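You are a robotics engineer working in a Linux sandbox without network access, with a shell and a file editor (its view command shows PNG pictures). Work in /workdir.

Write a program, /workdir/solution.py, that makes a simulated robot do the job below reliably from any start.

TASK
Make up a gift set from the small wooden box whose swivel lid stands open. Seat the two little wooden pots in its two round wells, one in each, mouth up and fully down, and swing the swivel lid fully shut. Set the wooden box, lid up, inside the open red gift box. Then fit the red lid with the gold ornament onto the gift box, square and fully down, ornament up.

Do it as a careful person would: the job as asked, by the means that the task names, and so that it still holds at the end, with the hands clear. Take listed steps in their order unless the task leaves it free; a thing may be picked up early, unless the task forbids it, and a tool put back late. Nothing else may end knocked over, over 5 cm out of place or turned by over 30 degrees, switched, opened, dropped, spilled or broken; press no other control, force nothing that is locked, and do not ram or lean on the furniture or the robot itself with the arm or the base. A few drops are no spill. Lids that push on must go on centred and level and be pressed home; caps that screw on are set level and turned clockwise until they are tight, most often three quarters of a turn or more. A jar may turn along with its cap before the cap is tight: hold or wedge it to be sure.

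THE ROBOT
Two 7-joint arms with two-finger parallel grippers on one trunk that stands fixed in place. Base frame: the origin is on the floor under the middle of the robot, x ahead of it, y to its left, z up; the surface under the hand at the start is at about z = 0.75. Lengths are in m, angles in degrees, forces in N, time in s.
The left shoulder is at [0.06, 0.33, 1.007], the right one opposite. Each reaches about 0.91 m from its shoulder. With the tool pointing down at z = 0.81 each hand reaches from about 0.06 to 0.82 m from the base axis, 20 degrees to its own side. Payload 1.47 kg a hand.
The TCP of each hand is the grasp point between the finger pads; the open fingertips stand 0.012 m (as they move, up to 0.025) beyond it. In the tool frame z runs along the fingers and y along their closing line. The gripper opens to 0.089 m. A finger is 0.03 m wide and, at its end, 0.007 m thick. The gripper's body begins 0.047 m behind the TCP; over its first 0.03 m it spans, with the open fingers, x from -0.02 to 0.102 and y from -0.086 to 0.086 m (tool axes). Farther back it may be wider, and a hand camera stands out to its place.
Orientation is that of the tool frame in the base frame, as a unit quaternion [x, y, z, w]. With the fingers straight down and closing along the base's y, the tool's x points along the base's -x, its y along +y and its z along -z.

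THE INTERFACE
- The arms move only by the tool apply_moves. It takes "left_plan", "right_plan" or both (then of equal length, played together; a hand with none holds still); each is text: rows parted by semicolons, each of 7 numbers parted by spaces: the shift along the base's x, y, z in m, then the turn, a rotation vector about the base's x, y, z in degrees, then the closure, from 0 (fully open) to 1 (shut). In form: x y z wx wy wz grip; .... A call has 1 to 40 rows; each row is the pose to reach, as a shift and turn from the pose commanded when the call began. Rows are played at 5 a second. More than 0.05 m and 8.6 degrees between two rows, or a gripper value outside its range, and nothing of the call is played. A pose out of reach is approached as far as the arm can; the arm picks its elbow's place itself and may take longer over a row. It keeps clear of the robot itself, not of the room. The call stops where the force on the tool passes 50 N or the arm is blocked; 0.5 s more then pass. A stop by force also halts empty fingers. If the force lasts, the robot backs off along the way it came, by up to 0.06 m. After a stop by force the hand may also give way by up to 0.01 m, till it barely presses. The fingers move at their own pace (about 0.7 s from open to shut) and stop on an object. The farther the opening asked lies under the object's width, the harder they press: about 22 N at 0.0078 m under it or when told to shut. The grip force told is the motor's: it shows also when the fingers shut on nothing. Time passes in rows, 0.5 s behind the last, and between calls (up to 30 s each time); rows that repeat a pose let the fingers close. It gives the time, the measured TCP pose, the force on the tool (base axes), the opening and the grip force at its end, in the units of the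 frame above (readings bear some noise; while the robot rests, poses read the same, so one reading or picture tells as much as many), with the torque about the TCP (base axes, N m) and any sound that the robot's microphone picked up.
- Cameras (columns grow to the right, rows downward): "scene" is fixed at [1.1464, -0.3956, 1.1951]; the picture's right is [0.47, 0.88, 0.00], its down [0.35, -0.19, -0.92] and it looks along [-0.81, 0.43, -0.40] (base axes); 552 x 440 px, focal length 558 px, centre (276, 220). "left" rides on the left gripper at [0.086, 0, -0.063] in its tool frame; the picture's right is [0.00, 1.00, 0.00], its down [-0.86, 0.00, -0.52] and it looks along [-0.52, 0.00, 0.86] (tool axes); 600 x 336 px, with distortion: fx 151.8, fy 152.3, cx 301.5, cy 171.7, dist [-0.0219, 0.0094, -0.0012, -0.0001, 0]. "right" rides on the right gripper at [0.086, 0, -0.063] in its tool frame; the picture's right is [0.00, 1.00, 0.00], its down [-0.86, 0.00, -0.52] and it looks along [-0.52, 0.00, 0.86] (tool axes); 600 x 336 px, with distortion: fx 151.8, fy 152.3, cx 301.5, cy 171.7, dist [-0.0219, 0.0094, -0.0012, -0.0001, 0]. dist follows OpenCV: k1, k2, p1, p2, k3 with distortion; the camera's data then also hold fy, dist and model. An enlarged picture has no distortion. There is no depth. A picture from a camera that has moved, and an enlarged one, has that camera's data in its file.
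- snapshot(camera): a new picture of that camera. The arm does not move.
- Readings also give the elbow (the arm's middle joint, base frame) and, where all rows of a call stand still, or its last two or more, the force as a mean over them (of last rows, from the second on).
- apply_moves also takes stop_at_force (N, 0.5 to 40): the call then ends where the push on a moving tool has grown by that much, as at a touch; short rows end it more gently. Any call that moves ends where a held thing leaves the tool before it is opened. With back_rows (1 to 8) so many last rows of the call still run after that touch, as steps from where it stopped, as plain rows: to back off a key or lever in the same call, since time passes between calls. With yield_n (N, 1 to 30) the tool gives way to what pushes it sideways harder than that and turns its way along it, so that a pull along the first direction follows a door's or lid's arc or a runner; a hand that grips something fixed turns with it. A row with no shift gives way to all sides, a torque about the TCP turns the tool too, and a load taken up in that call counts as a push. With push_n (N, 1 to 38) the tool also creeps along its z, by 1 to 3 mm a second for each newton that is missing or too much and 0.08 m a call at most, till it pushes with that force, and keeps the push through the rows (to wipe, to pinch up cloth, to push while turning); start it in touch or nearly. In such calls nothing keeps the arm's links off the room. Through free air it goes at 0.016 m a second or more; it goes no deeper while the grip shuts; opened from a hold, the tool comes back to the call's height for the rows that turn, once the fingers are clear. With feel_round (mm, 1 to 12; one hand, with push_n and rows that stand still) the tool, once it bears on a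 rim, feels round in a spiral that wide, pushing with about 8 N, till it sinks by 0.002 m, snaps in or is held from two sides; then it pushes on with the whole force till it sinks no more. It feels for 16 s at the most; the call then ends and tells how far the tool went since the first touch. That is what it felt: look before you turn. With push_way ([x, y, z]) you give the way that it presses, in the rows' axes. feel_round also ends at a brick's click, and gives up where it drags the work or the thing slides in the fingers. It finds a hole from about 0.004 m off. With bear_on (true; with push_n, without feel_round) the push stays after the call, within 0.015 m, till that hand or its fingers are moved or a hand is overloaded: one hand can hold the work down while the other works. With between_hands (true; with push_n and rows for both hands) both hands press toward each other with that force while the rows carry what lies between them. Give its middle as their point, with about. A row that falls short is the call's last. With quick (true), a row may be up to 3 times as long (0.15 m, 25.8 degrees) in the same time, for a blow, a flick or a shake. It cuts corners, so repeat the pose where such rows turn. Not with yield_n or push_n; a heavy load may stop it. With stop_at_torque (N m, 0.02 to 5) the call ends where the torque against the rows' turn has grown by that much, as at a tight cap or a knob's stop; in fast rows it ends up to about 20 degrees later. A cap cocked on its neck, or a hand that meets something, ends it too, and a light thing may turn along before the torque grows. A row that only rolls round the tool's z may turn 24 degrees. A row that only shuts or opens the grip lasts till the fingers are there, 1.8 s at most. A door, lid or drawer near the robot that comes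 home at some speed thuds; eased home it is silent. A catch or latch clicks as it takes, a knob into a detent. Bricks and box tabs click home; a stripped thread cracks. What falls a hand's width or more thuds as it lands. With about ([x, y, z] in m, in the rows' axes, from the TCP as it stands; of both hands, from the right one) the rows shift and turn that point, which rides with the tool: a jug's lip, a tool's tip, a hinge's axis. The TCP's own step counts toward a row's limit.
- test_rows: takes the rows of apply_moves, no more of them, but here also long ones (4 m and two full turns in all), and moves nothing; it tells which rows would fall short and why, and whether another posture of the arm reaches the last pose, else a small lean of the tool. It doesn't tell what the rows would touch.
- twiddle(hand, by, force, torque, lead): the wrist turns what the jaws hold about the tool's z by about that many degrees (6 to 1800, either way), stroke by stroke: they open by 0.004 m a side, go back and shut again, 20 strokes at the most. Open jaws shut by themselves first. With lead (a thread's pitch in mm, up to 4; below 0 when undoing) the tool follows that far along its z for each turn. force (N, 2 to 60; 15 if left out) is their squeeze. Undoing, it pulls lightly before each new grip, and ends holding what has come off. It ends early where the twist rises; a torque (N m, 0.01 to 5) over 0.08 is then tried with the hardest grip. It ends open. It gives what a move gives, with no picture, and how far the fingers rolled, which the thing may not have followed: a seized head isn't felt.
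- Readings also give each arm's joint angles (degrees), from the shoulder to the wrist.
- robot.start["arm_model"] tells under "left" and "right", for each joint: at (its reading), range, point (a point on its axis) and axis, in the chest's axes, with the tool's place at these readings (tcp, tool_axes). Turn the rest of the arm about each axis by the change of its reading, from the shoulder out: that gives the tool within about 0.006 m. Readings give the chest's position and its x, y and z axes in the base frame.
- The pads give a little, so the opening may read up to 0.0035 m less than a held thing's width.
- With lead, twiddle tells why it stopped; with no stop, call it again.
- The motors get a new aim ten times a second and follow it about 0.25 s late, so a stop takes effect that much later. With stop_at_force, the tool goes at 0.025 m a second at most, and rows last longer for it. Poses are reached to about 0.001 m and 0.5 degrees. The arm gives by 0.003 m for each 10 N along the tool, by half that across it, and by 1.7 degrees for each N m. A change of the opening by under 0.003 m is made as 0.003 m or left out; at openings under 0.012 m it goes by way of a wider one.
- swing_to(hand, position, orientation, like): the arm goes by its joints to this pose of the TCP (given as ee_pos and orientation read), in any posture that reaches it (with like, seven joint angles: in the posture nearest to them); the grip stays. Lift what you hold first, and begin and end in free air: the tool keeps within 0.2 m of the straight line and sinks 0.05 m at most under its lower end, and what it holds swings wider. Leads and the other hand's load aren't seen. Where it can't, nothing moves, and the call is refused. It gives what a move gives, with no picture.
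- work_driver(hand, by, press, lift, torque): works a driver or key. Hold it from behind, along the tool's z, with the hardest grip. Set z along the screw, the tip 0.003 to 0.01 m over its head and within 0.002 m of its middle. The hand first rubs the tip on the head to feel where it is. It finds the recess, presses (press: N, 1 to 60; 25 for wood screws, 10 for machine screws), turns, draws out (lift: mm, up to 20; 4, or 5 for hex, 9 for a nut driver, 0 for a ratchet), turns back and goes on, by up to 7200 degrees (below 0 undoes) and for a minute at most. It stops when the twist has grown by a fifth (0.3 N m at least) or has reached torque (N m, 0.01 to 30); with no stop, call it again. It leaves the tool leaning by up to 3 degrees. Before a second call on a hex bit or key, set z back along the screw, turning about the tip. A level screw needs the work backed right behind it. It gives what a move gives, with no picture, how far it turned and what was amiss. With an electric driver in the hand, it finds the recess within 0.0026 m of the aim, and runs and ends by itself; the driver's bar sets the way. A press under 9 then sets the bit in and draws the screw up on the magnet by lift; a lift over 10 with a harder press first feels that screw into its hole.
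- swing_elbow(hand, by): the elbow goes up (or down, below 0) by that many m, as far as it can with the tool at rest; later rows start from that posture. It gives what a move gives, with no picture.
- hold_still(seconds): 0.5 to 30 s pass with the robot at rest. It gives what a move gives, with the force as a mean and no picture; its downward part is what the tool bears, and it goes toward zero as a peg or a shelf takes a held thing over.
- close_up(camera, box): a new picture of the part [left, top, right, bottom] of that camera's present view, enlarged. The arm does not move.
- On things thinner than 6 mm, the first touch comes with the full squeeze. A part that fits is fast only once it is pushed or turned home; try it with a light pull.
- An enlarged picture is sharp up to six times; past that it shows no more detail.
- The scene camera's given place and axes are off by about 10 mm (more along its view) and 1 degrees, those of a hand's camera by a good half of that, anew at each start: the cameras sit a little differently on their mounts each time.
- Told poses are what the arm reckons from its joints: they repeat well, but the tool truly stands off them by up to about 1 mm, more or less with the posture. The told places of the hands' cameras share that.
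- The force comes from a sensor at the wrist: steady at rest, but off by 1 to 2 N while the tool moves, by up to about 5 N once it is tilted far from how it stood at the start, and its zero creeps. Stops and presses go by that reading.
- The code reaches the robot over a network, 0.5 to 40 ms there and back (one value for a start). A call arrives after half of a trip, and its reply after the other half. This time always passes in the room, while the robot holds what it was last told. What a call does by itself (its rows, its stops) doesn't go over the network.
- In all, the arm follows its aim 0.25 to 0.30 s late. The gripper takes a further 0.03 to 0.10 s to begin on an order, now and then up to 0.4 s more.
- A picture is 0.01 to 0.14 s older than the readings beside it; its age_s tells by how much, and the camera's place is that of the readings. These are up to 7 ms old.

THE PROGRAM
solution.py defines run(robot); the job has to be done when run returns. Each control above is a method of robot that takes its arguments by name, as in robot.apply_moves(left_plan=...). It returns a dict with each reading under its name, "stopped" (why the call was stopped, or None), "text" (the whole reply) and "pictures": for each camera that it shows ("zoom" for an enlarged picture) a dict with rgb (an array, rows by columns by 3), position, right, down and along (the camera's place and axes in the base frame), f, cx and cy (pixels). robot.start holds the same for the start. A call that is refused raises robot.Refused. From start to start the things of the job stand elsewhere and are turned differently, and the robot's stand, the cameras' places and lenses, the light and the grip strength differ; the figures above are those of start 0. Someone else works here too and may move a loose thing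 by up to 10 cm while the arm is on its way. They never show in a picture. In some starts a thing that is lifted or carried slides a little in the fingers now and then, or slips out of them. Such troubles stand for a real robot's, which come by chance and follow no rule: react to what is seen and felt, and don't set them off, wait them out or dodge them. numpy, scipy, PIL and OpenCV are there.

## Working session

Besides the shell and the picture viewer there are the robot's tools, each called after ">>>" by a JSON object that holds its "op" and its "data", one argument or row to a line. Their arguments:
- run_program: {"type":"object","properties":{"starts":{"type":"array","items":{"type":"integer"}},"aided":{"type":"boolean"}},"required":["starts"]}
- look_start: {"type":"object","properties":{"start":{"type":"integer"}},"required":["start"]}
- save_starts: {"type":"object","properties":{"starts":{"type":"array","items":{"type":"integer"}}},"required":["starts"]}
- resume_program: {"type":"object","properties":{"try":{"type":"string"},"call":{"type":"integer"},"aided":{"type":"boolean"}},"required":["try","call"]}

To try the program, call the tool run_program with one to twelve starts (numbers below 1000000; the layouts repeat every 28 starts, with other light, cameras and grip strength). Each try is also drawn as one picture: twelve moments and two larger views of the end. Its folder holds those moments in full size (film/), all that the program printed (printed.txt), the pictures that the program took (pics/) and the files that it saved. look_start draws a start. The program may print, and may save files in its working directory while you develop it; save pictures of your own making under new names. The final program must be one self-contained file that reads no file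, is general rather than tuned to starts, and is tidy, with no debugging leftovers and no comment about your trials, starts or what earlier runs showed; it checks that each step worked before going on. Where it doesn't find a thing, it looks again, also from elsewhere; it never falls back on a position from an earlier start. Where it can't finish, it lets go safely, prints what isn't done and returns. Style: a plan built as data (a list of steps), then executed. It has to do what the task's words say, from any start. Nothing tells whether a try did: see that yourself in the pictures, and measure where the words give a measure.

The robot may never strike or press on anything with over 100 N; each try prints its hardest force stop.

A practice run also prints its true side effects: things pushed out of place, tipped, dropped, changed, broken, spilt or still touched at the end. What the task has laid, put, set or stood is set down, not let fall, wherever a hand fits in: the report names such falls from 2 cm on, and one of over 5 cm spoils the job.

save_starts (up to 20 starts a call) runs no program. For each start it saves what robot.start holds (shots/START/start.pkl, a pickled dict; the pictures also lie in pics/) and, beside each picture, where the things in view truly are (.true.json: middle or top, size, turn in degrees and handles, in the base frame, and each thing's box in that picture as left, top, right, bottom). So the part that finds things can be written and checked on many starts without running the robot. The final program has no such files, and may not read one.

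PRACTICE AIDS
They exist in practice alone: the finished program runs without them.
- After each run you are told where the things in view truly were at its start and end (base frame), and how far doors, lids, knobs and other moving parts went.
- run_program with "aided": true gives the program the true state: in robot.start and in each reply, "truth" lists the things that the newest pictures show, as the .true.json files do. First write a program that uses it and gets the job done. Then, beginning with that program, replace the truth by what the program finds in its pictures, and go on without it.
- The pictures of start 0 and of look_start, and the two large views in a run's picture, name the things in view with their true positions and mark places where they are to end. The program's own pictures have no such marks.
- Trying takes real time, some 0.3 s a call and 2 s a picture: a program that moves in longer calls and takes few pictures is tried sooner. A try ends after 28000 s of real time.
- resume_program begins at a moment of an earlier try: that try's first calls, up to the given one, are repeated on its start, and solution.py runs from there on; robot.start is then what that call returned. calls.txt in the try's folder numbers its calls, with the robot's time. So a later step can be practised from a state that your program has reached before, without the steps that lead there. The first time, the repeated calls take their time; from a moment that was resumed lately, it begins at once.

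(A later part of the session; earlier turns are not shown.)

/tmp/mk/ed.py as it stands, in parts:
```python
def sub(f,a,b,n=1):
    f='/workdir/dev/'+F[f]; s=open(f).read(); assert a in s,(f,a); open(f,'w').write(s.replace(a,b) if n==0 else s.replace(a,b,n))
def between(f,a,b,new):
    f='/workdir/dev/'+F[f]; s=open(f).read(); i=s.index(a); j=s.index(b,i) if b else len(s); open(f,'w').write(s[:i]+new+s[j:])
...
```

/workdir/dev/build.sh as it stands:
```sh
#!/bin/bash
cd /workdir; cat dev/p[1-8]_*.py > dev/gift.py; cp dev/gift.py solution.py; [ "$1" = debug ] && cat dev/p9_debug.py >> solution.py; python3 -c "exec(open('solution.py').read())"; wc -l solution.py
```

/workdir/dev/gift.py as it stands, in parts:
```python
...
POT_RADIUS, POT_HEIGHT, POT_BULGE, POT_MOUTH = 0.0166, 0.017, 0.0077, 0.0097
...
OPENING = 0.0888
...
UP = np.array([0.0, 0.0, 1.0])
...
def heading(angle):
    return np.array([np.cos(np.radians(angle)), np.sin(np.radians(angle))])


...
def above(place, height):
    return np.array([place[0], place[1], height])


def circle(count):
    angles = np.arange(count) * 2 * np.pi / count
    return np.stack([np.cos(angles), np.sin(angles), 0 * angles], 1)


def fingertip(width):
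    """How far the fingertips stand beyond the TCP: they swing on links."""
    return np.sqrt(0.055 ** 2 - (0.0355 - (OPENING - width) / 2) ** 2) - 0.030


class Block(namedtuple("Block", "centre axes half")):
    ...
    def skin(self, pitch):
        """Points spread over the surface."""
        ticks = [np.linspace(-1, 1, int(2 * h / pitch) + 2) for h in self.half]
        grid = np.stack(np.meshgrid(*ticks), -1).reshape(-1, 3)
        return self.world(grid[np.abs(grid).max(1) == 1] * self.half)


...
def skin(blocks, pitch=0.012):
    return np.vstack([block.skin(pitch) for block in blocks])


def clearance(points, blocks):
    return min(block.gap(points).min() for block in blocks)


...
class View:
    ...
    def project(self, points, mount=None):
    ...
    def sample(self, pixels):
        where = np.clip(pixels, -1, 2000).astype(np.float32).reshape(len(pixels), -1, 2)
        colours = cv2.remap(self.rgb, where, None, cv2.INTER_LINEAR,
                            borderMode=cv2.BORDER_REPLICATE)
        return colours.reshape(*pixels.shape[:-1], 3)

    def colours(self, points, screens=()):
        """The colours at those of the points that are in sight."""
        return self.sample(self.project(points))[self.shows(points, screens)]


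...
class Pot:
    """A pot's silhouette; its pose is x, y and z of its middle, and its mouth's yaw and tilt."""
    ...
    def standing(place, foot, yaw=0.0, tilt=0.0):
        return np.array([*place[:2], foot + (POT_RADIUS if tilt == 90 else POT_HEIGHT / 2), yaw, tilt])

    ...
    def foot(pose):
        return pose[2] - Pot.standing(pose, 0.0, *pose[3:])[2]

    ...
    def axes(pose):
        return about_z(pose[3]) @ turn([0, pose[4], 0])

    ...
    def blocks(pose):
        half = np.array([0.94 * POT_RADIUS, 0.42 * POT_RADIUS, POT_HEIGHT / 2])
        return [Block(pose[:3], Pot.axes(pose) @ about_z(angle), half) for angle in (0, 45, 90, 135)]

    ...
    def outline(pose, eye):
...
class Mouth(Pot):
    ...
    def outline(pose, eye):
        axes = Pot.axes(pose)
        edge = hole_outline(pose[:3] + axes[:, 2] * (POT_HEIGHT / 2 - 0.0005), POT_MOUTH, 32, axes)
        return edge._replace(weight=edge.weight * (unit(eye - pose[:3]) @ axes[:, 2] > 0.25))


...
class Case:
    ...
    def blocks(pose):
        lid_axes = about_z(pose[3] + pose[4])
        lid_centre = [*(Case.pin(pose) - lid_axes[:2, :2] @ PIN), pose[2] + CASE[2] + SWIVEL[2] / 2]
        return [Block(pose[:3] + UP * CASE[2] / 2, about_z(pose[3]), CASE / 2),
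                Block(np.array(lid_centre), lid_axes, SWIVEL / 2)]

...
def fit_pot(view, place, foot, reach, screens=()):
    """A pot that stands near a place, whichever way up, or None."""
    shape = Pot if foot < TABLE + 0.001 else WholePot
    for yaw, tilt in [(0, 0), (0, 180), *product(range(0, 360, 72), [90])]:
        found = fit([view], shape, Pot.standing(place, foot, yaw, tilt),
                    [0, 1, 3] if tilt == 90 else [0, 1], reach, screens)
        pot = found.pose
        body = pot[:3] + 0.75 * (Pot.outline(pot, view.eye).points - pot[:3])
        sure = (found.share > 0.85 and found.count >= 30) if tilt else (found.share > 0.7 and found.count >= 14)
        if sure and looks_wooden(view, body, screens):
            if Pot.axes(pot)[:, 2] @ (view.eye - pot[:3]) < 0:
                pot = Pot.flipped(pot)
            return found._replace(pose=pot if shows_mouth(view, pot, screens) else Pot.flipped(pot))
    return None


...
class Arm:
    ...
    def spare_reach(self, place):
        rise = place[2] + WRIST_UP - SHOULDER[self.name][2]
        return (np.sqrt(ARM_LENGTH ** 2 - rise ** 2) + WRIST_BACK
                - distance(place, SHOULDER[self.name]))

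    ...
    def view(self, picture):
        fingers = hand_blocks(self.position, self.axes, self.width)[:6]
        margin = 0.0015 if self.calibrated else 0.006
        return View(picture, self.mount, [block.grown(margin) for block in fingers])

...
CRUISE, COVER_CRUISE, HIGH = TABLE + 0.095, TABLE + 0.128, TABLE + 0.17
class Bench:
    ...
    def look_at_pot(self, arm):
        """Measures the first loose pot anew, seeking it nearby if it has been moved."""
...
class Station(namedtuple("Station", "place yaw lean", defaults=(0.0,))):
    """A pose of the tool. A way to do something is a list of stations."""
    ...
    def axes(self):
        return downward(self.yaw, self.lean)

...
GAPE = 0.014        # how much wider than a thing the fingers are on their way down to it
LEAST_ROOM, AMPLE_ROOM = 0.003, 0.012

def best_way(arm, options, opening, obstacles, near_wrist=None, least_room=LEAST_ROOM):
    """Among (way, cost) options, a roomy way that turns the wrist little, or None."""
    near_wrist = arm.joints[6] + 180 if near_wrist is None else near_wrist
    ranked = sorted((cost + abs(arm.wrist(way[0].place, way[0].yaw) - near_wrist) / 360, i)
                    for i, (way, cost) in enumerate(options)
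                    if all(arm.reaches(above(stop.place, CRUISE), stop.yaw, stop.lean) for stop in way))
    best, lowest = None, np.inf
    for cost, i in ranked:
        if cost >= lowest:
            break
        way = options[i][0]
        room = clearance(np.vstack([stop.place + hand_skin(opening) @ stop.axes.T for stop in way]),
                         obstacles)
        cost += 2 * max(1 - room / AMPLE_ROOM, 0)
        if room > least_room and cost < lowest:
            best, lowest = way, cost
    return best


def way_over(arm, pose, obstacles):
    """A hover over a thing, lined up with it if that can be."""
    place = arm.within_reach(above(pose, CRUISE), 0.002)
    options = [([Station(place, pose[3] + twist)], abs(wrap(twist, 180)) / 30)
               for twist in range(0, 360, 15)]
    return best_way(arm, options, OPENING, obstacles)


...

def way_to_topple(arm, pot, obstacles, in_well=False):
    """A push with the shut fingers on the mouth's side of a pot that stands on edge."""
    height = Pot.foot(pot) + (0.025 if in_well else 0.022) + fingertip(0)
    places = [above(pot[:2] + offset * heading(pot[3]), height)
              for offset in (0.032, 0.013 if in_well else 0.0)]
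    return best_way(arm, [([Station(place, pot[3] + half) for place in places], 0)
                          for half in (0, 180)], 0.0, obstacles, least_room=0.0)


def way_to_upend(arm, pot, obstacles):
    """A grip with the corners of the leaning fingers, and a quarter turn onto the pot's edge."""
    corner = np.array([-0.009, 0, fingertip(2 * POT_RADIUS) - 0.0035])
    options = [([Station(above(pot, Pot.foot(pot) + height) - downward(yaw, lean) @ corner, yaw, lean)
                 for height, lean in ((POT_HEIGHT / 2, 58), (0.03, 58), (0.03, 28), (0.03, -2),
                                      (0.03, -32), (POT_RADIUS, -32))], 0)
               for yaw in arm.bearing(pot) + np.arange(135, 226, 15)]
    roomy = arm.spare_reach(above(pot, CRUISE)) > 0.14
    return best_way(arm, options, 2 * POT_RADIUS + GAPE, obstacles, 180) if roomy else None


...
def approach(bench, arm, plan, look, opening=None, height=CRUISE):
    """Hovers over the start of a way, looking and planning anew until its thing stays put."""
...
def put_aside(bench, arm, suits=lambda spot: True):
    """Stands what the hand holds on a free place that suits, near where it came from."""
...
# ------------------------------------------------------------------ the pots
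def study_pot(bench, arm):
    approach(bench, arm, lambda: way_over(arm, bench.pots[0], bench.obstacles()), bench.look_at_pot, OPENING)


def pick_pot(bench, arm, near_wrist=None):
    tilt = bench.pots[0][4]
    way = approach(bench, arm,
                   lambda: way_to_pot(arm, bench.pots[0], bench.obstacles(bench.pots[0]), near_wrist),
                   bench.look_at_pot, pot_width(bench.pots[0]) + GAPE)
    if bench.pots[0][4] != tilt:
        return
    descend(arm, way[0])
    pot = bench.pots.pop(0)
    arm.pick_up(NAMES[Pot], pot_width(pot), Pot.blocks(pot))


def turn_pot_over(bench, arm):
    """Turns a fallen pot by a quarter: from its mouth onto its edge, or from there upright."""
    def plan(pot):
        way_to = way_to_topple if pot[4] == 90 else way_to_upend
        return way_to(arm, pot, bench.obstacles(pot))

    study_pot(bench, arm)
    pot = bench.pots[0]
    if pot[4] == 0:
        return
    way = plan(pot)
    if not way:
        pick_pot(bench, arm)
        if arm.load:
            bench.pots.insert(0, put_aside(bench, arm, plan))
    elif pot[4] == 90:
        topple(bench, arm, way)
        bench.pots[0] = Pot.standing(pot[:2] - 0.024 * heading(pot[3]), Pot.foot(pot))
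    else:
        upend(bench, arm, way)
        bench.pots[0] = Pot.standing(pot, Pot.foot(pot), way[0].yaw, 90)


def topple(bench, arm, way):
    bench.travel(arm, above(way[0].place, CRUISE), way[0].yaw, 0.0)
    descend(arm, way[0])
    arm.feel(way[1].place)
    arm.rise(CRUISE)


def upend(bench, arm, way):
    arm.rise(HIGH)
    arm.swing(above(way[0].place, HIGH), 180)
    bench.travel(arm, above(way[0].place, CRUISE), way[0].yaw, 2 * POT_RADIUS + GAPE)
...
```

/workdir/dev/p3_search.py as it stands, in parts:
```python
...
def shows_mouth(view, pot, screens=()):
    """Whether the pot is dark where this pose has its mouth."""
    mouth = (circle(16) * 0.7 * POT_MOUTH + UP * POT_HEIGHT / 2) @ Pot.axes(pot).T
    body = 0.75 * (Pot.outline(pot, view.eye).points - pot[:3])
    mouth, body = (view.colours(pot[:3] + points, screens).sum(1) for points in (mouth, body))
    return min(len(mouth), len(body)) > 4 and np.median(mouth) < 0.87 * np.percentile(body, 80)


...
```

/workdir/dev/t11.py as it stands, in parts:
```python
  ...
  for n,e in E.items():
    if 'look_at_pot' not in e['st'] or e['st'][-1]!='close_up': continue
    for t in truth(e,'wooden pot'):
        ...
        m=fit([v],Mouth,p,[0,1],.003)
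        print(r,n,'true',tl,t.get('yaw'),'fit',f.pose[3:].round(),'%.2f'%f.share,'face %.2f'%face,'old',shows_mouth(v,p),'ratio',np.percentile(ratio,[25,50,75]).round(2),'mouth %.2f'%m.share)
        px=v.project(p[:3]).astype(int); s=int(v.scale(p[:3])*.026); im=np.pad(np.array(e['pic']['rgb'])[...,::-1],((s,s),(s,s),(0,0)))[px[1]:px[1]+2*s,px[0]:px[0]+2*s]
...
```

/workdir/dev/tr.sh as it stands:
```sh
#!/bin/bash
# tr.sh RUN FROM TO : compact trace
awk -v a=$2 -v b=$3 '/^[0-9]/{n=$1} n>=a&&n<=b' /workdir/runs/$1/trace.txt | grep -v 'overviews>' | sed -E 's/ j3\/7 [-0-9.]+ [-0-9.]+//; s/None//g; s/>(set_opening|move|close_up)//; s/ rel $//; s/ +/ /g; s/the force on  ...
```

```bash
cd /workdir/dev && sed -i "s/if 'look_at_pot' not in e\['st'\]/if 'look_at_pot' not in e.get('st',[])/" t11.py && python3 t11.py
```

```text
029_start45 98 true 180 -103.0 fit [180. 180.] 1.00 face 0.86 old False ratio [1.03 1.05 1.12] mouth 0.00
029_start45 100 true 180 -103.0 fit [180. 180.] 1.00 face 0.86 old False ratio [1.03 1.06 1.13] mouth 0.00
029_start45 113 true 180 -103.0 fit [180. 180.] 1.00 face 0.86 old False ratio [1.03 1.06 1.13] mouth 0.00
029_start45 129 true 90 -81.0 fit [10. 90.] 1.00 face 0.53 old True ratio [0.86 1.08 1.71] mouth 0.44
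029_start45 135 true 180 -93.0 fit [180. 180.] 1.00 face 0.86 old False ratio [1.   1.06 1.11] mouth 0.00
029_start45 137 true 180 -93.0 fit [180. 180.] 1.00 face 0.86 old False ratio [1.03 1.07 1.12] mouth 0.00
029_start45 153 true 90 -112.0 fit [-21.  90.] 1.00 face 0.53 old True ratio [0.82 1.04 1.59] mouth 0.44
029_start45 159 true 180 -97.0 fit [180. 180.] 1.00 face 0.86 old False ratio [1.   1.06 1.14] mouth 0.00
029_start45 161 true 180 -97.0 fit [180. 180.] 1.00 face 0.86 old False ratio [1.03 1.07 1.11] mouth 0.00
029_start45 195 true 180 -97.0 fit [180. 180.] 1.00 face 0.86 old False ratio [1.03 1.07 1.11] mouth 0.00
029_start45 229 true 180 -97.0 fit [180. 180.] 1.00 face 0.86 old False ratio [1.03 1.07 1.11] mouth 0.00
029_start45 263 true 180 -97.0 fit [180. 180.] 1.00 face 0.86 old False ratio [1.03 1.07 1.12] mouth 0.00
029_start45 297 true 180 -97.0 fit [180. 180.] 1.00 face 0.86 old False ratio [1.04 1.07 1.12] mouth 0.00
029_start46 96 true 90 95.0 fit [185.  90.] 0.98 face 0.66 old True ratio [0.51 0.69 1.07] mouth 0.81
029_start46 140 true 90 95.0 fit [186.  90.] 1.00 face 0.73 old True ratio [0.46 0.59 0.95] mouth 0.72
029_start46 170 true 90 95.0 fit [180. 180.] 0.71 face 0.75 old False ratio [1.05 1.31 1.72] mouth 0.28
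029_start46 199 true 90 95.0 fit [184.  90.] 1.00 face 0.75 old True ratio [0.42 0.59 0.9 ] mouth 0.78
029_start46 228 true 90 95.0 fit [185.  90.] 1.00 face 0.66 old True ratio [0.51 0.66 0.99] mouth 0.81
029_start47 179 true 90 127.0 fit [38. 90.] 1.00 face 0.50 old True ratio [0.54 0.72 1.31] mouth 0.75
029_start47 216 40 None
029_start47 315 40 None
029_start47 372 40 None
029_start47 402 40 None
029_start48 61 true 180 66.0 fit [180. 180.] 1.00 face 0.87 old False ratio [1.03 1.08 1.15] mouth 0.00
029_start48 77 true 90 72.0 fit [-17.  90.] 1.00 face 0.50 old True ratio [0.84 1.08 1.58] mouth 0.38
029_start48 83 true 180 91.0 fit [180. 180.] 0.96 face 0.86 old False ratio [0.99 1.06 1.15] mouth 0.00
029_start48 85 true 180 91.0 fit [180. 180.] 1.00 face 0.87 old False ratio [0.97 1.04 1.13] mouth 0.00
029_start48 87 true 180 91.0 fit [180. 180.] 0.94 face 0.87 old False ratio [1.   1.06 1.14] mouth 0.00
029_start48 103 90 None
029_start49 61 true 90 16.0 fit [106.  90.] 1.00 face 0.10 old True ratio [1.16 1.2  1.33] mouth 0.00
029_start49 118 true 90 -8.0 fit [82. 90.] 1.00 face 0.51 old True ratio [0.57 1.   2.18] mouth 0.59
```

View /workdir/dev/m.png

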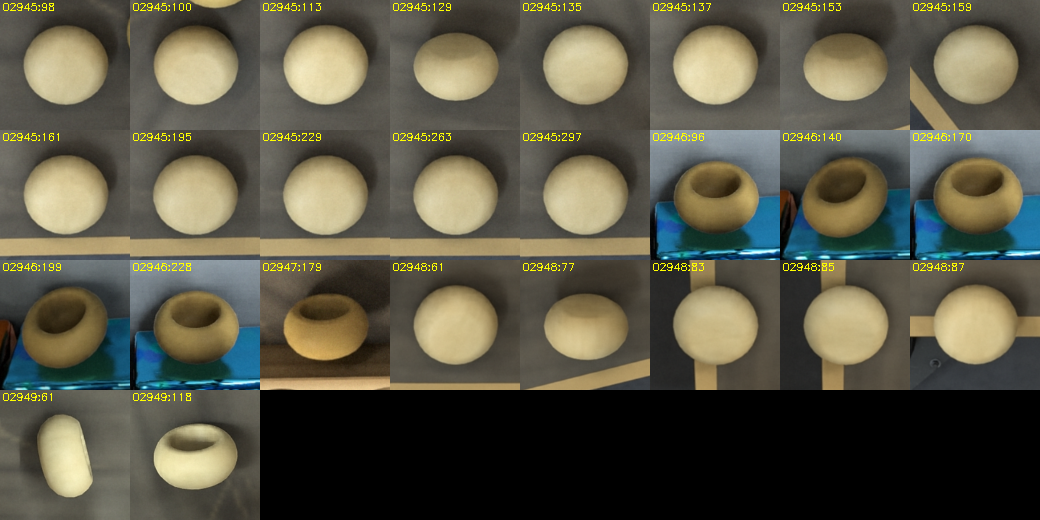

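```bash
cd /workdir && python3 - <<'E'
import sys; sys.path.insert(0,'dev')
from ed import *
between(3,'def shows_mouth','def fit_pot','''def shows_mouth(view, pot, screens=()):
    """Whether the pot is dark where this pose has its mouth."""
    inside, rim = (pot[:3] + (circle(16) * k * POT_MOUTH + UP * POT_HEIGHT / 2) @ Pot.axes(pot).T
                   for k in (0.7, 1.2))
    if pot[4] == 90:
        # On edge the bottom lies in shade too, but only the mouth has a sharp rim.
        inside, rim = (view.sample(view.project(points)).sum(1) for points in (inside, rim))
        return np.mean(inside < 0.69 * rim) > 0.15
    body = pot[:3] + 0.75 * (Pot.outline(pot, view.eye).points - pot[:3])
    inside, body = (view.colours(points, screens).sum(1) for points in (inside, body))
    return min(len(inside), len(body)) > 4 and np.median(inside) < 0.87 * np.percentile(body, 80)


''')
E
cat dev/ed.py; sed -n '/^def shows_mouth/,/^def search_pots/p' dev/p3_search.py | head -20; cd dev; ./build.sh; sed -i "s/'ratio',np.percentile(ratio,\[25,50,75\]).round(2)/np.mean(c(.7)<.69*c(1.2)).round(2)/" t11.py; python3 t11.py | grep 'true 90'
```

```text
def sub(f,a,b,n=1):
    f='/workdir/dev/'+F[f]; s=open(f).read(); assert a in s,(f,a); open(f,'w').write(s.replace(a,b) if n==0 else s.replace(a,b,n))
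def between(f,a,b,new):
    f='/workdir/dev/'+F[f]; s=open(f).read(); i=s.index(a); j=s.index(b,i) if b else len(s); open(f,'w').write(s[:i]+new+s[j:])
F={1:'p1_head.py',2:'p2_vision.py',3:'p3_search.py',4:'p4_arm.py',5:'p5_bench.py',6:'p6_task.py',7:'p7_plan.py',9:'p9_debug.py'}
def shows_mouth(view, pot, screens=()):
    """Whether the pot is dark where this pose has its mouth."""
    inside, rim = (pot[:3] + (circle(16) * k * POT_MOUTH + UP * POT_HEIGHT / 2) @ Pot.axes(pot).T
                   for k in (0.7, 1.2))
    if pot[4] == 90:
        # On edge the bottom lies in shade too, but only the mouth has a sharp rim.
        inside, rim = (view.sample(view.project(points)).sum(1) for points in (inside, rim))
        return np.mean(inside < 0.69 * rim) > 0.15
    body = pot[:3] + 0.75 * (Pot.outline(pot, view.eye).points - pot[:3])
    inside, body = (view.colours(points, screens).sum(1) for points in (inside, body))
    return min(len(inside), len(body)) > 4 and np.median(inside) < 0.87 * np.percentile(body, 80)


def fit_pot(view, place, foot, reach, screens=()):
    """A pot that stands near a place, whichever way up, or None."""
    shape = Pot if foot < TABLE + 0.001 else WholePot
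    for yaw, tilt in [(0, 0), (0, 180), *product(range(0, 360, 72), [90])]:
        found = fit([view], shape, Pot.standing(place, foot, yaw, tilt),
                    [0, 1, 3] if tilt == 90 else [0, 1], reach, screens)
        pot = found.pose
1723 solution.py
029_start45 129 true 90 -81.0 fit [190.  90.] 1.00 face 0.53 old False 0.0 mouth 0.44
029_start45 153 true 90 -112.0 fit [159.  90.] 1.00 face 0.53 old False 0.0 mouth 0.44
029_start46 96 true 90 95.0 fit [185.  90.] 0.98 face 0.66 old True 0.5 mouth 0.81
029_start46 140 true 90 95.0 fit [186.  90.] 1.00 face 0.73 old True 0.62 mouth 0.72
029_start46 170 true 90 95.0 fit [180. 180.] 0.71 face 0.75 old False 0.0 mouth 0.28
029_start46 199 true 90 95.0 fit [184.  90.] 1.00 face 0.75 old True 0.62 mouth 0.78
029_start46 228 true 90 95.0 fit [185.  90.] 1.00 face 0.66 old True 0.54 mouth 0.81
029_start47 179 true 90 127.0 fit [38. 90.] 1.00 face 0.50 old True 0.46 mouth 0.75
029_start48 77 true 90 72.0 fit [163.  90.] 1.00 face 0.50 old False 0.0 mouth 0.38
029_start49 61 true 90 16.0 fit [286.  90.] 1.00 face 0.10 old False 0.0 mouth 0.00
029_start49 118 true 90 -8.0 fit [82. 90.] 1.00 face 0.51 old True 0.42 mouth 0.59
```

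```bash
cd /workdir && for s in 45 47 48 50 43; do echo "== $s"; cat runs/029_start$s/printed.txt | cut -c1-150 | head -12; done; dev/tr.sh 029_start48 84 104
```

```text
== 45
seat a pot in the well by the pin: the pot slipped out of the fingers
seat a pot in the well by the pin: the pot slipped out of the fingers
seat a pot in the well by the pin: the right hand fell short of its aim
seat a pot in the well by the pin: the right hand fell short of its aim
seat a pot in the well by the pin: the right hand fell short of its aim
seat a pot in the well by the pin: the right hand fell short of its aim
seat a pot in the well by the pin: the right hand fell short of its aim
Not done: seat a pot in the well by the pin; seat a pot in the other well; swing the swivel lid shut; set the wooden box in the gift box; fit the red 
cpu 105
== 47
seat a pot in the well by the pin: the pot slipped out of the fingers
seat a pot in the well by the pin: the pot slipped out of the fingers
seat a pot in the well by the pin: the right hand cannot get there
seat a pot in the other well: the right hand cannot get there
seat a pot in the other well: the left hand cannot get there
seat a pot in the other well: the right hand cannot get there
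seat a pot in the other well: the pot is not where it was
seat a pot in the other well: the left hand cannot get there
seat a pot in the other well: the right hand cannot get there
seat a pot in the other well: the left hand cannot get there
Not done: seat a pot in the other well; swing the swivel lid shut; set the wooden box in the gift box; fit the red lid on the gift box
cpu 221
== 48
seat a pot in the well by the pin: the pot slipped out of the fingers
seat a pot in the well by the pin: the pot is not where it was
seat a pot in the well by the pin: the pot slipped out of the fingers
seat a pot in the well by the pin: the gift box, the wooden box or a pot is nowhere to be seen
seat a pot in the well by the pin: the gift box, the wooden box or a pot is nowhere to be seen
Not done: seat a pot in the well by the pin; seat a pot in the other well; swing the swivel lid shut; set the wooden box in the gift box; fit the red 
cpu 245
== 50
seat a pot in the well by the pin: the pot slipped out of the fingers
seat a pot in the well by the pin: the gift box, the wooden box or a pot is nowhere to be seen
seat a pot in the well by the pin: the pot slipped out of the fingers
seat a pot in the well by the pin: the pot is not where it was
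seat a pot in the well by the pin: the gift box, the wooden box or a pot is nowhere to be seen
Not done: seat a pot in the well by the pin; seat a pot in the other well; swing the swivel lid shut; set the wooden box in the gift box; fit the red 
cpu 269
== 43
seat a pot in the well by the pin: the pot slipped out of the fingers
seat a pot in the well by the pin: the gift box, the wooden box or a pot is nowhere to be seen
seat a pot in the well by the pin: the gift box, the wooden box or a pot is nowhere to be seen
Not done: seat a pot in the well by the pin; seat a pot in the other well; swing the swivel lid shut; set the wooden box in the gift box; fit the red 
cpu 223
84 146.6 seat_pot>pick_pot>approach>travel [0.3846, -0.2519, 0.8449] yaw -90.2 w 0.0475
85 close_up seat_pot>pick_pot>approach>look_at_pot
 fit Pot [ 0.3849 -0.252 0.7585] [0. 0.] 1.00 48.0 d [ 0.4 -0.3 0. ] 
86 149.9 seat_pot>turn_pot_over>study_pot>approach>travel [0.3848, -0.252, 0.8448] yaw 179.9 w 0.0883
87 close_up seat_pot>turn_pot_over>study_pot>approach>look_at_pot
 fit Pot [ 0.3852 -0.2519 0.7585] [0. 0.] 0.94 45.0 d [0.3 0. 0. ] 
88 151.3 seat_pot>turn_pot_over>upend>rise [0.3847, -0.2515, 0.9202] yaw -179.9 w 0.0883
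89 152.4 seat_pot>turn_pot_over>upend>swing [0.3721, -0.2511, 0.9202] yaw -166.1 w 0.0883
90 153.7 seat_pot>turn_pot_over>upend>travel [0.3712, -0.2521, 0.8445] yaw 178.7 w 0.0481
91 157.3 seat_pot>turn_pot_over>upend [0.3729, -0.2516, 0.8275] yaw 178.3 w 0.0481
92 160.6 seat_pot>turn_pot_over>upend>descend>feel [0.3724, -0.2514, 0.7771] yaw 178.4 w 0.0481
93 161.8 seat_pot>turn_pot_over>upend>pinch [0.3723, -0.2515, 0.7771] yaw 178.4 w 0.0327
94 162.9 seat_pot>turn_pot_over>upend [0.3719, -0.2516, 0.7986] yaw 178.3 w 0.0327
95 164.5 seat_pot>turn_pot_over>upend [0.3829, -0.252, 0.8032] yaw 178.8 w 0.0327
96 166.3 seat_pot>turn_pot_over>upend [0.395, -0.2515, 0.8] yaw 178.9 w 0.0327
97 168.8 seat_pot>turn_pot_over>upend [0.4039, -0.2534, 0.793] yaw 178.8 w 0.0327
98 171.4 seat_pot>turn_pot_over>upend>feel [0.4044, -0.2534, 0.7788] yaw 178.8 w 0.0327 stopped in row 9 (right hand): FORCE
99 172.9 seat_pot>turn_pot_over>upend>release [0.4043, -0.2534, 0.7788] yaw 178.8 w 0.034
100 174.1 seat_pot>turn_pot_over>upend>release [0.4043, -0.2533, 0.7788] yaw 178.8 w 0.0429
101 175.4 seat_pot>turn_pot_over>upend>rise [0.4041, -0.2531, 0.8458] yaw 178.7 w 0.0429
102 179.2 seat_pot>turn_pot_over>study_pot>approach>travel [0.3854, -0.2515, 0.8453] yaw 178.3 w 0.0888
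103 close_up seat_pot>turn_pot_over>study_pot>approach>look_at_pot
 T wooden pot (0.385, -0.252, 0.766) 89.0 90 
 fit Pot [ 0.3781 -0.2516 0.7585] [0. 0.] 0.52 25.0 d [-7.1 0.4 0. ] 
 fit Pot [ 0.3781 -0.2516 0.7585] [ 0. 180.] 0.52 25.0 d [-7.1 0.4 0. ] 
 fit Pot [ 0.3853 -0.2517 0.7666] [-1. 90.] 0.81 39.0 d [0.1 0.2 0. ] 
 fit Pot [ 0.3814 -0.2522 0.7666] [52.7 90. ] 0.38 18.0 d [-3.7 -0.3 0. ] 
 fit Pot [ 0.3853 -0.2517 0.7666] [179. 90.] 0.81 39.0 d [0.1 0.2 0. ] 
 fit Pot [ 0.3853 -0.2517 0.7666] [179. 90.] 0.81 39.0 d [0.1 0.2 0. ] 
 fit Pot [ 0.3821 -0.2515 0.7666] [315.1 90. ] 0.35 17.0 d [-3.1 0.5 0. ] 
104 snapshot seat_pot>turn_pot_over>study_pot>approach>look_at_pot>snapshot
```

```bash
cd /workdir && grep -n 'upend' runs/029_start45/trace.txt | cut -c1-260 | sed -E 's/seat_pot>turn_pot_over>//; s/None//g' | awk 'NR<=5 || (NR>=15 && NR<=19) || (NR>=29 && NR<=38)'; for s in 43 47 50; do echo == $s; grep -E 'T wooden pot|INJECTED' runs/029_start$s/trace.txt | cut -c1-110 | awk '/INJ/{c=4} c-->0'; done
```

```text
136:114 207.2 upend>rise>move [0.4599, -0.2665, 0.9197] yaw -179.9 w 0.0888 j3/7 -5.4 10.0
137:115 208.2 upend>swing [0.449, -0.2685, 0.9201] yaw -171.1 w 0.0888 j3/7 0.1 0.3
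138:116 209.5 upend>travel [0.4481, -0.2689, 0.8446] yaw -171.2 w 0.0473 j3/7 0.1 -0.1
139:117 212.1 upend>move [0.4481, -0.2693, 0.8273] yaw -171.1 w 0.0473 j3/7 -1.7 0.9
140:118 215.2 upend>descend>feel [0.4487, -0.2687, 0.7778] yaw -171.1 w 0.0473 j3/7 -2.5 2.1
167:138 246.8 upend>rise>move [0.4359, -0.2733, 0.9199] yaw 179.8 w 0.0888 j3/7 0.1 8.5
168:139 247.8 upend>swing [0.4238, -0.268, 0.9204] yaw -170.4 w 0.0888 j3/7 -0.3 -0.1
169:140 249.3 upend>travel [0.4241, -0.2679, 0.845] yaw 158.8 w 0.0475 j3/7 3.4 30.9
170:141 252.1 upend>move [0.4242, -0.267, 0.8268] yaw 158.9 w 0.0475 j3/7 61.1 163.6
171:142 255.3 upend>descend>feel [0.424, -0.2681, 0.7774] yaw 158.7 w 0.0475 j3/7 62.4 162.4
198:162 287.8 upend>rise>move [0.4096, -0.262, 0.9203] yaw 179.7 w 0.0883 j3/7 35.4 -1.5
199:163 289.3 upend>swing [0.3969, -0.2634, 0.92] yaw -169.0 w 0.0883 j3/7 0.5 -0.1
200:164 290.4 upend>travel [0.3968, -0.2647, 0.8449] yaw -168.7 w 0.0467 j3/7 0.7 -0.4
201:165 294.3 upend>move [0.3969, -0.2648, 0.8275] yaw -169.3 w 0.0467 j3/7 -86.9 116.4
202:166 296.4 upend>descend>feel [0.3975, -0.2641, 0.8026] yaw -168.9 w 0.0467 j3/7 -112.1 89.0 right hand out of reach, approached as far as the arm can: row 8 (row 8: joint 5 at its en
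237:196 357.2 upend>rise>move [0.4095, -0.2627, 0.92] yaw 179.8 w 0.0888 j3/7 -6.0 13.3
238:197 358.2 upend>swing [0.3968, -0.2636, 0.9204] yaw -169.0 w 0.0888 j3/7 0.4 -0.2
239:198 359.4 upend>travel [0.3968, -0.2645, 0.845] yaw -169.1 w 0.0473 j3/7 0.6 0.1
240:199 363.2 upend>move [0.3969, -0.2637, 0.8268] yaw -168.9 w 0.0473 j3/7 -87.3 117.1
241:200 365.2 upend>descend>feel [0.3972, -0.2635, 0.8052] yaw -169.3 w 0.0473 j3/7 -107.3 97.6 right hand out of reach, approached as far as the arm can: row 7 (row 7: joint 5 at its en
== 43
== 47
47 79.3 seat_pot>approach>travel [0.4393, -0.1668, 0.8261] yaw 142.6 w 0.0232 j3/7 15.3 61.9 INJECTED left the
      T wooden pot (0.441, -0.17, 0.785) 62.0 2 None rel 
      T wooden pot (0.469, -0.152, 0.767) 127.0 90 None rel 
83 152.8 seat_pot>approach>travel [0.4208, -0.1407, 0.8252] yaw -39.5 w 0.0236 j3/7 21.3 -112.2 INJECTED left 
      T wooden pot (0.421, -0.155, 0.768) 4.0 70 None rel 
      T wooden pot (0.418, -0.156, 0.768) -1.0 66 None rel 
      T wooden pot (0.42, -0.157, 0.765) -1.0 42 None rel 
== 50
32 55.7 seat_pot>approach>travel [0.595, -0.2696, 0.825] yaw -23.1 w 0.0232 j3/7 -10.5 -154.5 INJECTED left th
      T wooden pot (0.606, -0.278, 0.766) 96.0 140 None rel 
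      T wooden pot (0.6, -0.276, 0.761) 83.0 180 None rel 
      T wooden pot (0.601, -0.276, 0.761) 83.0 180 None rel 
164 378.8 seat_pot>approach>travel [0.6006, -0.2714, 0.8253] yaw 156.5 w 0.0232 j3/7 -3.3 28.5 INJECTED left t
      T wooden pot (0.597, -0.271, 0.758) -115.0 0 None rel 
      T wooden pot (0.66, -0.277, 0.761) 83.0 180 None rel 
      T wooden pot (0.661, -0.277, 0.761) 83.0 180 None rel 
```

```bash
cd /workdir && python3 - <<'E'
import sys; sys.path.insert(0,'dev')
from ed import *
between(5,'def way_to_topple','def way_to_upend','''def way_to_topple(arm, pot, obstacles):
    """A push with the shut fingers on the mouth's side of a pot that stands on edge."""
    height = Pot.foot(pot) + 0.022 + fingertip(0)
    places = [above(pot[:2] + offset * heading(pot[3]), height) for offset in (0.032, 0.0)]
    return best_way(arm, [([Station(place, pot[3] + half) for place in places], 0)
                          for half in (0, 180)], 0.0, obstacles)


''')
sub(5,'''    roomy = arm.spare_reach(above(pot, CRUISE)) > 0.14
    return best_way(arm, options, 2 * POT_RADIUS + GAPE, obstacles, 180) if roomy else None''','''    mid_reach = 0.14 < arm.spare_reach(above(pot, CRUISE)) < 0.31
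    return best_way(arm, options, 2 * POT_RADIUS + GAPE, obstacles, 180) if mid_reach else None''')
sub(5,'def best_way(arm, options, opening, obstacles, near_wrist=None, least_room=LEAST_ROOM):','def best_way(arm, options, opening, obstacles, near_wrist=None):')
sub(5,'if room > least_room and','if room > LEAST_ROOM and')
between(6,'def study_pot','def pick_pot','')
between(6,'def turn_pot_over','def topple','''def turn_pot_over(bench, arm):
    """Turns a fallen pot by a quarter: from its mouth onto its edge, or from there upright."""
    def toppled(pot):
        return Pot.standing(pot[:2] - 0.024 * heading(pot[3]), Pot.foot(pot))

    def plan(pot):
        obstacles = bench.obstacles(pot)
        if pot[4] == 180:
            return way_to_upend(arm, pot, obstacles)
        roomy = (toppled(pot)[0] > bench.front + 0.03
                 and clearance(skin(Pot.blocks(toppled(pot))), obstacles) > 0)
        return way_to_topple(arm, pot, obstacles) if roomy else None

    approach(bench, arm, lambda: way_over(arm, bench.pots[0], bench.obstacles()),
             bench.look_at_pot, OPENING)
    bench.look_at_pot(arm)
    pot = bench.pots[0]
    if pot[4] == 0:
        return
    way = plan(pot)
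    if not way:
        pick_pot(bench, arm)
        if arm.load:
            bench.pots.insert(0, put_aside(bench, arm, plan))
    elif pot[4] == 90:
        topple(bench, arm, way)
        bench.pots[0] = toppled(pot)
    else:
        upend(bench, arm, way)
        bench.pots[0] = Pot.standing(pot, Pot.foot(pot), way[0].yaw, 90)


''')
sub(3,'''        sure = (found.share > 0.85 and found.count >= 30) if tilt else (found.share > 0.7 and found.count >= 14)
''','''        sure = (found.share > 0.8 and found.count >= 30) if tilt else (found.share > 0.7 and found.count >= 14)
''')
E
grep -n 'study_pot\|least_room' dev/p*.py; dev/build.sh debug; cd dev; timeout 500 python3 mock.py none 2
```

```text
1781 solution.py
The gift set is made up.
[6.2000e-01 3.0000e-02 7.5400e-01 8.9824e+01 0.0000e+00] [6.2e-01 3.0e-02 7.9e-01 9.0e+01 0.0e+00 0.0e+00] [ 6.20000e-01  3.00000e-02  7.94000e-01 -2.70037e+02  0.00000e+00
  0.00000e+00] [[ 6.2000e-01  6.0000e-03  7.6500e-01 -1.0176e+01  0.0000e+00]
 [ 6.2000e-01  5.2000e-02  7.6500e-01 -1.8306e+01  0.0000e+00]] 0.42
2 ok
```

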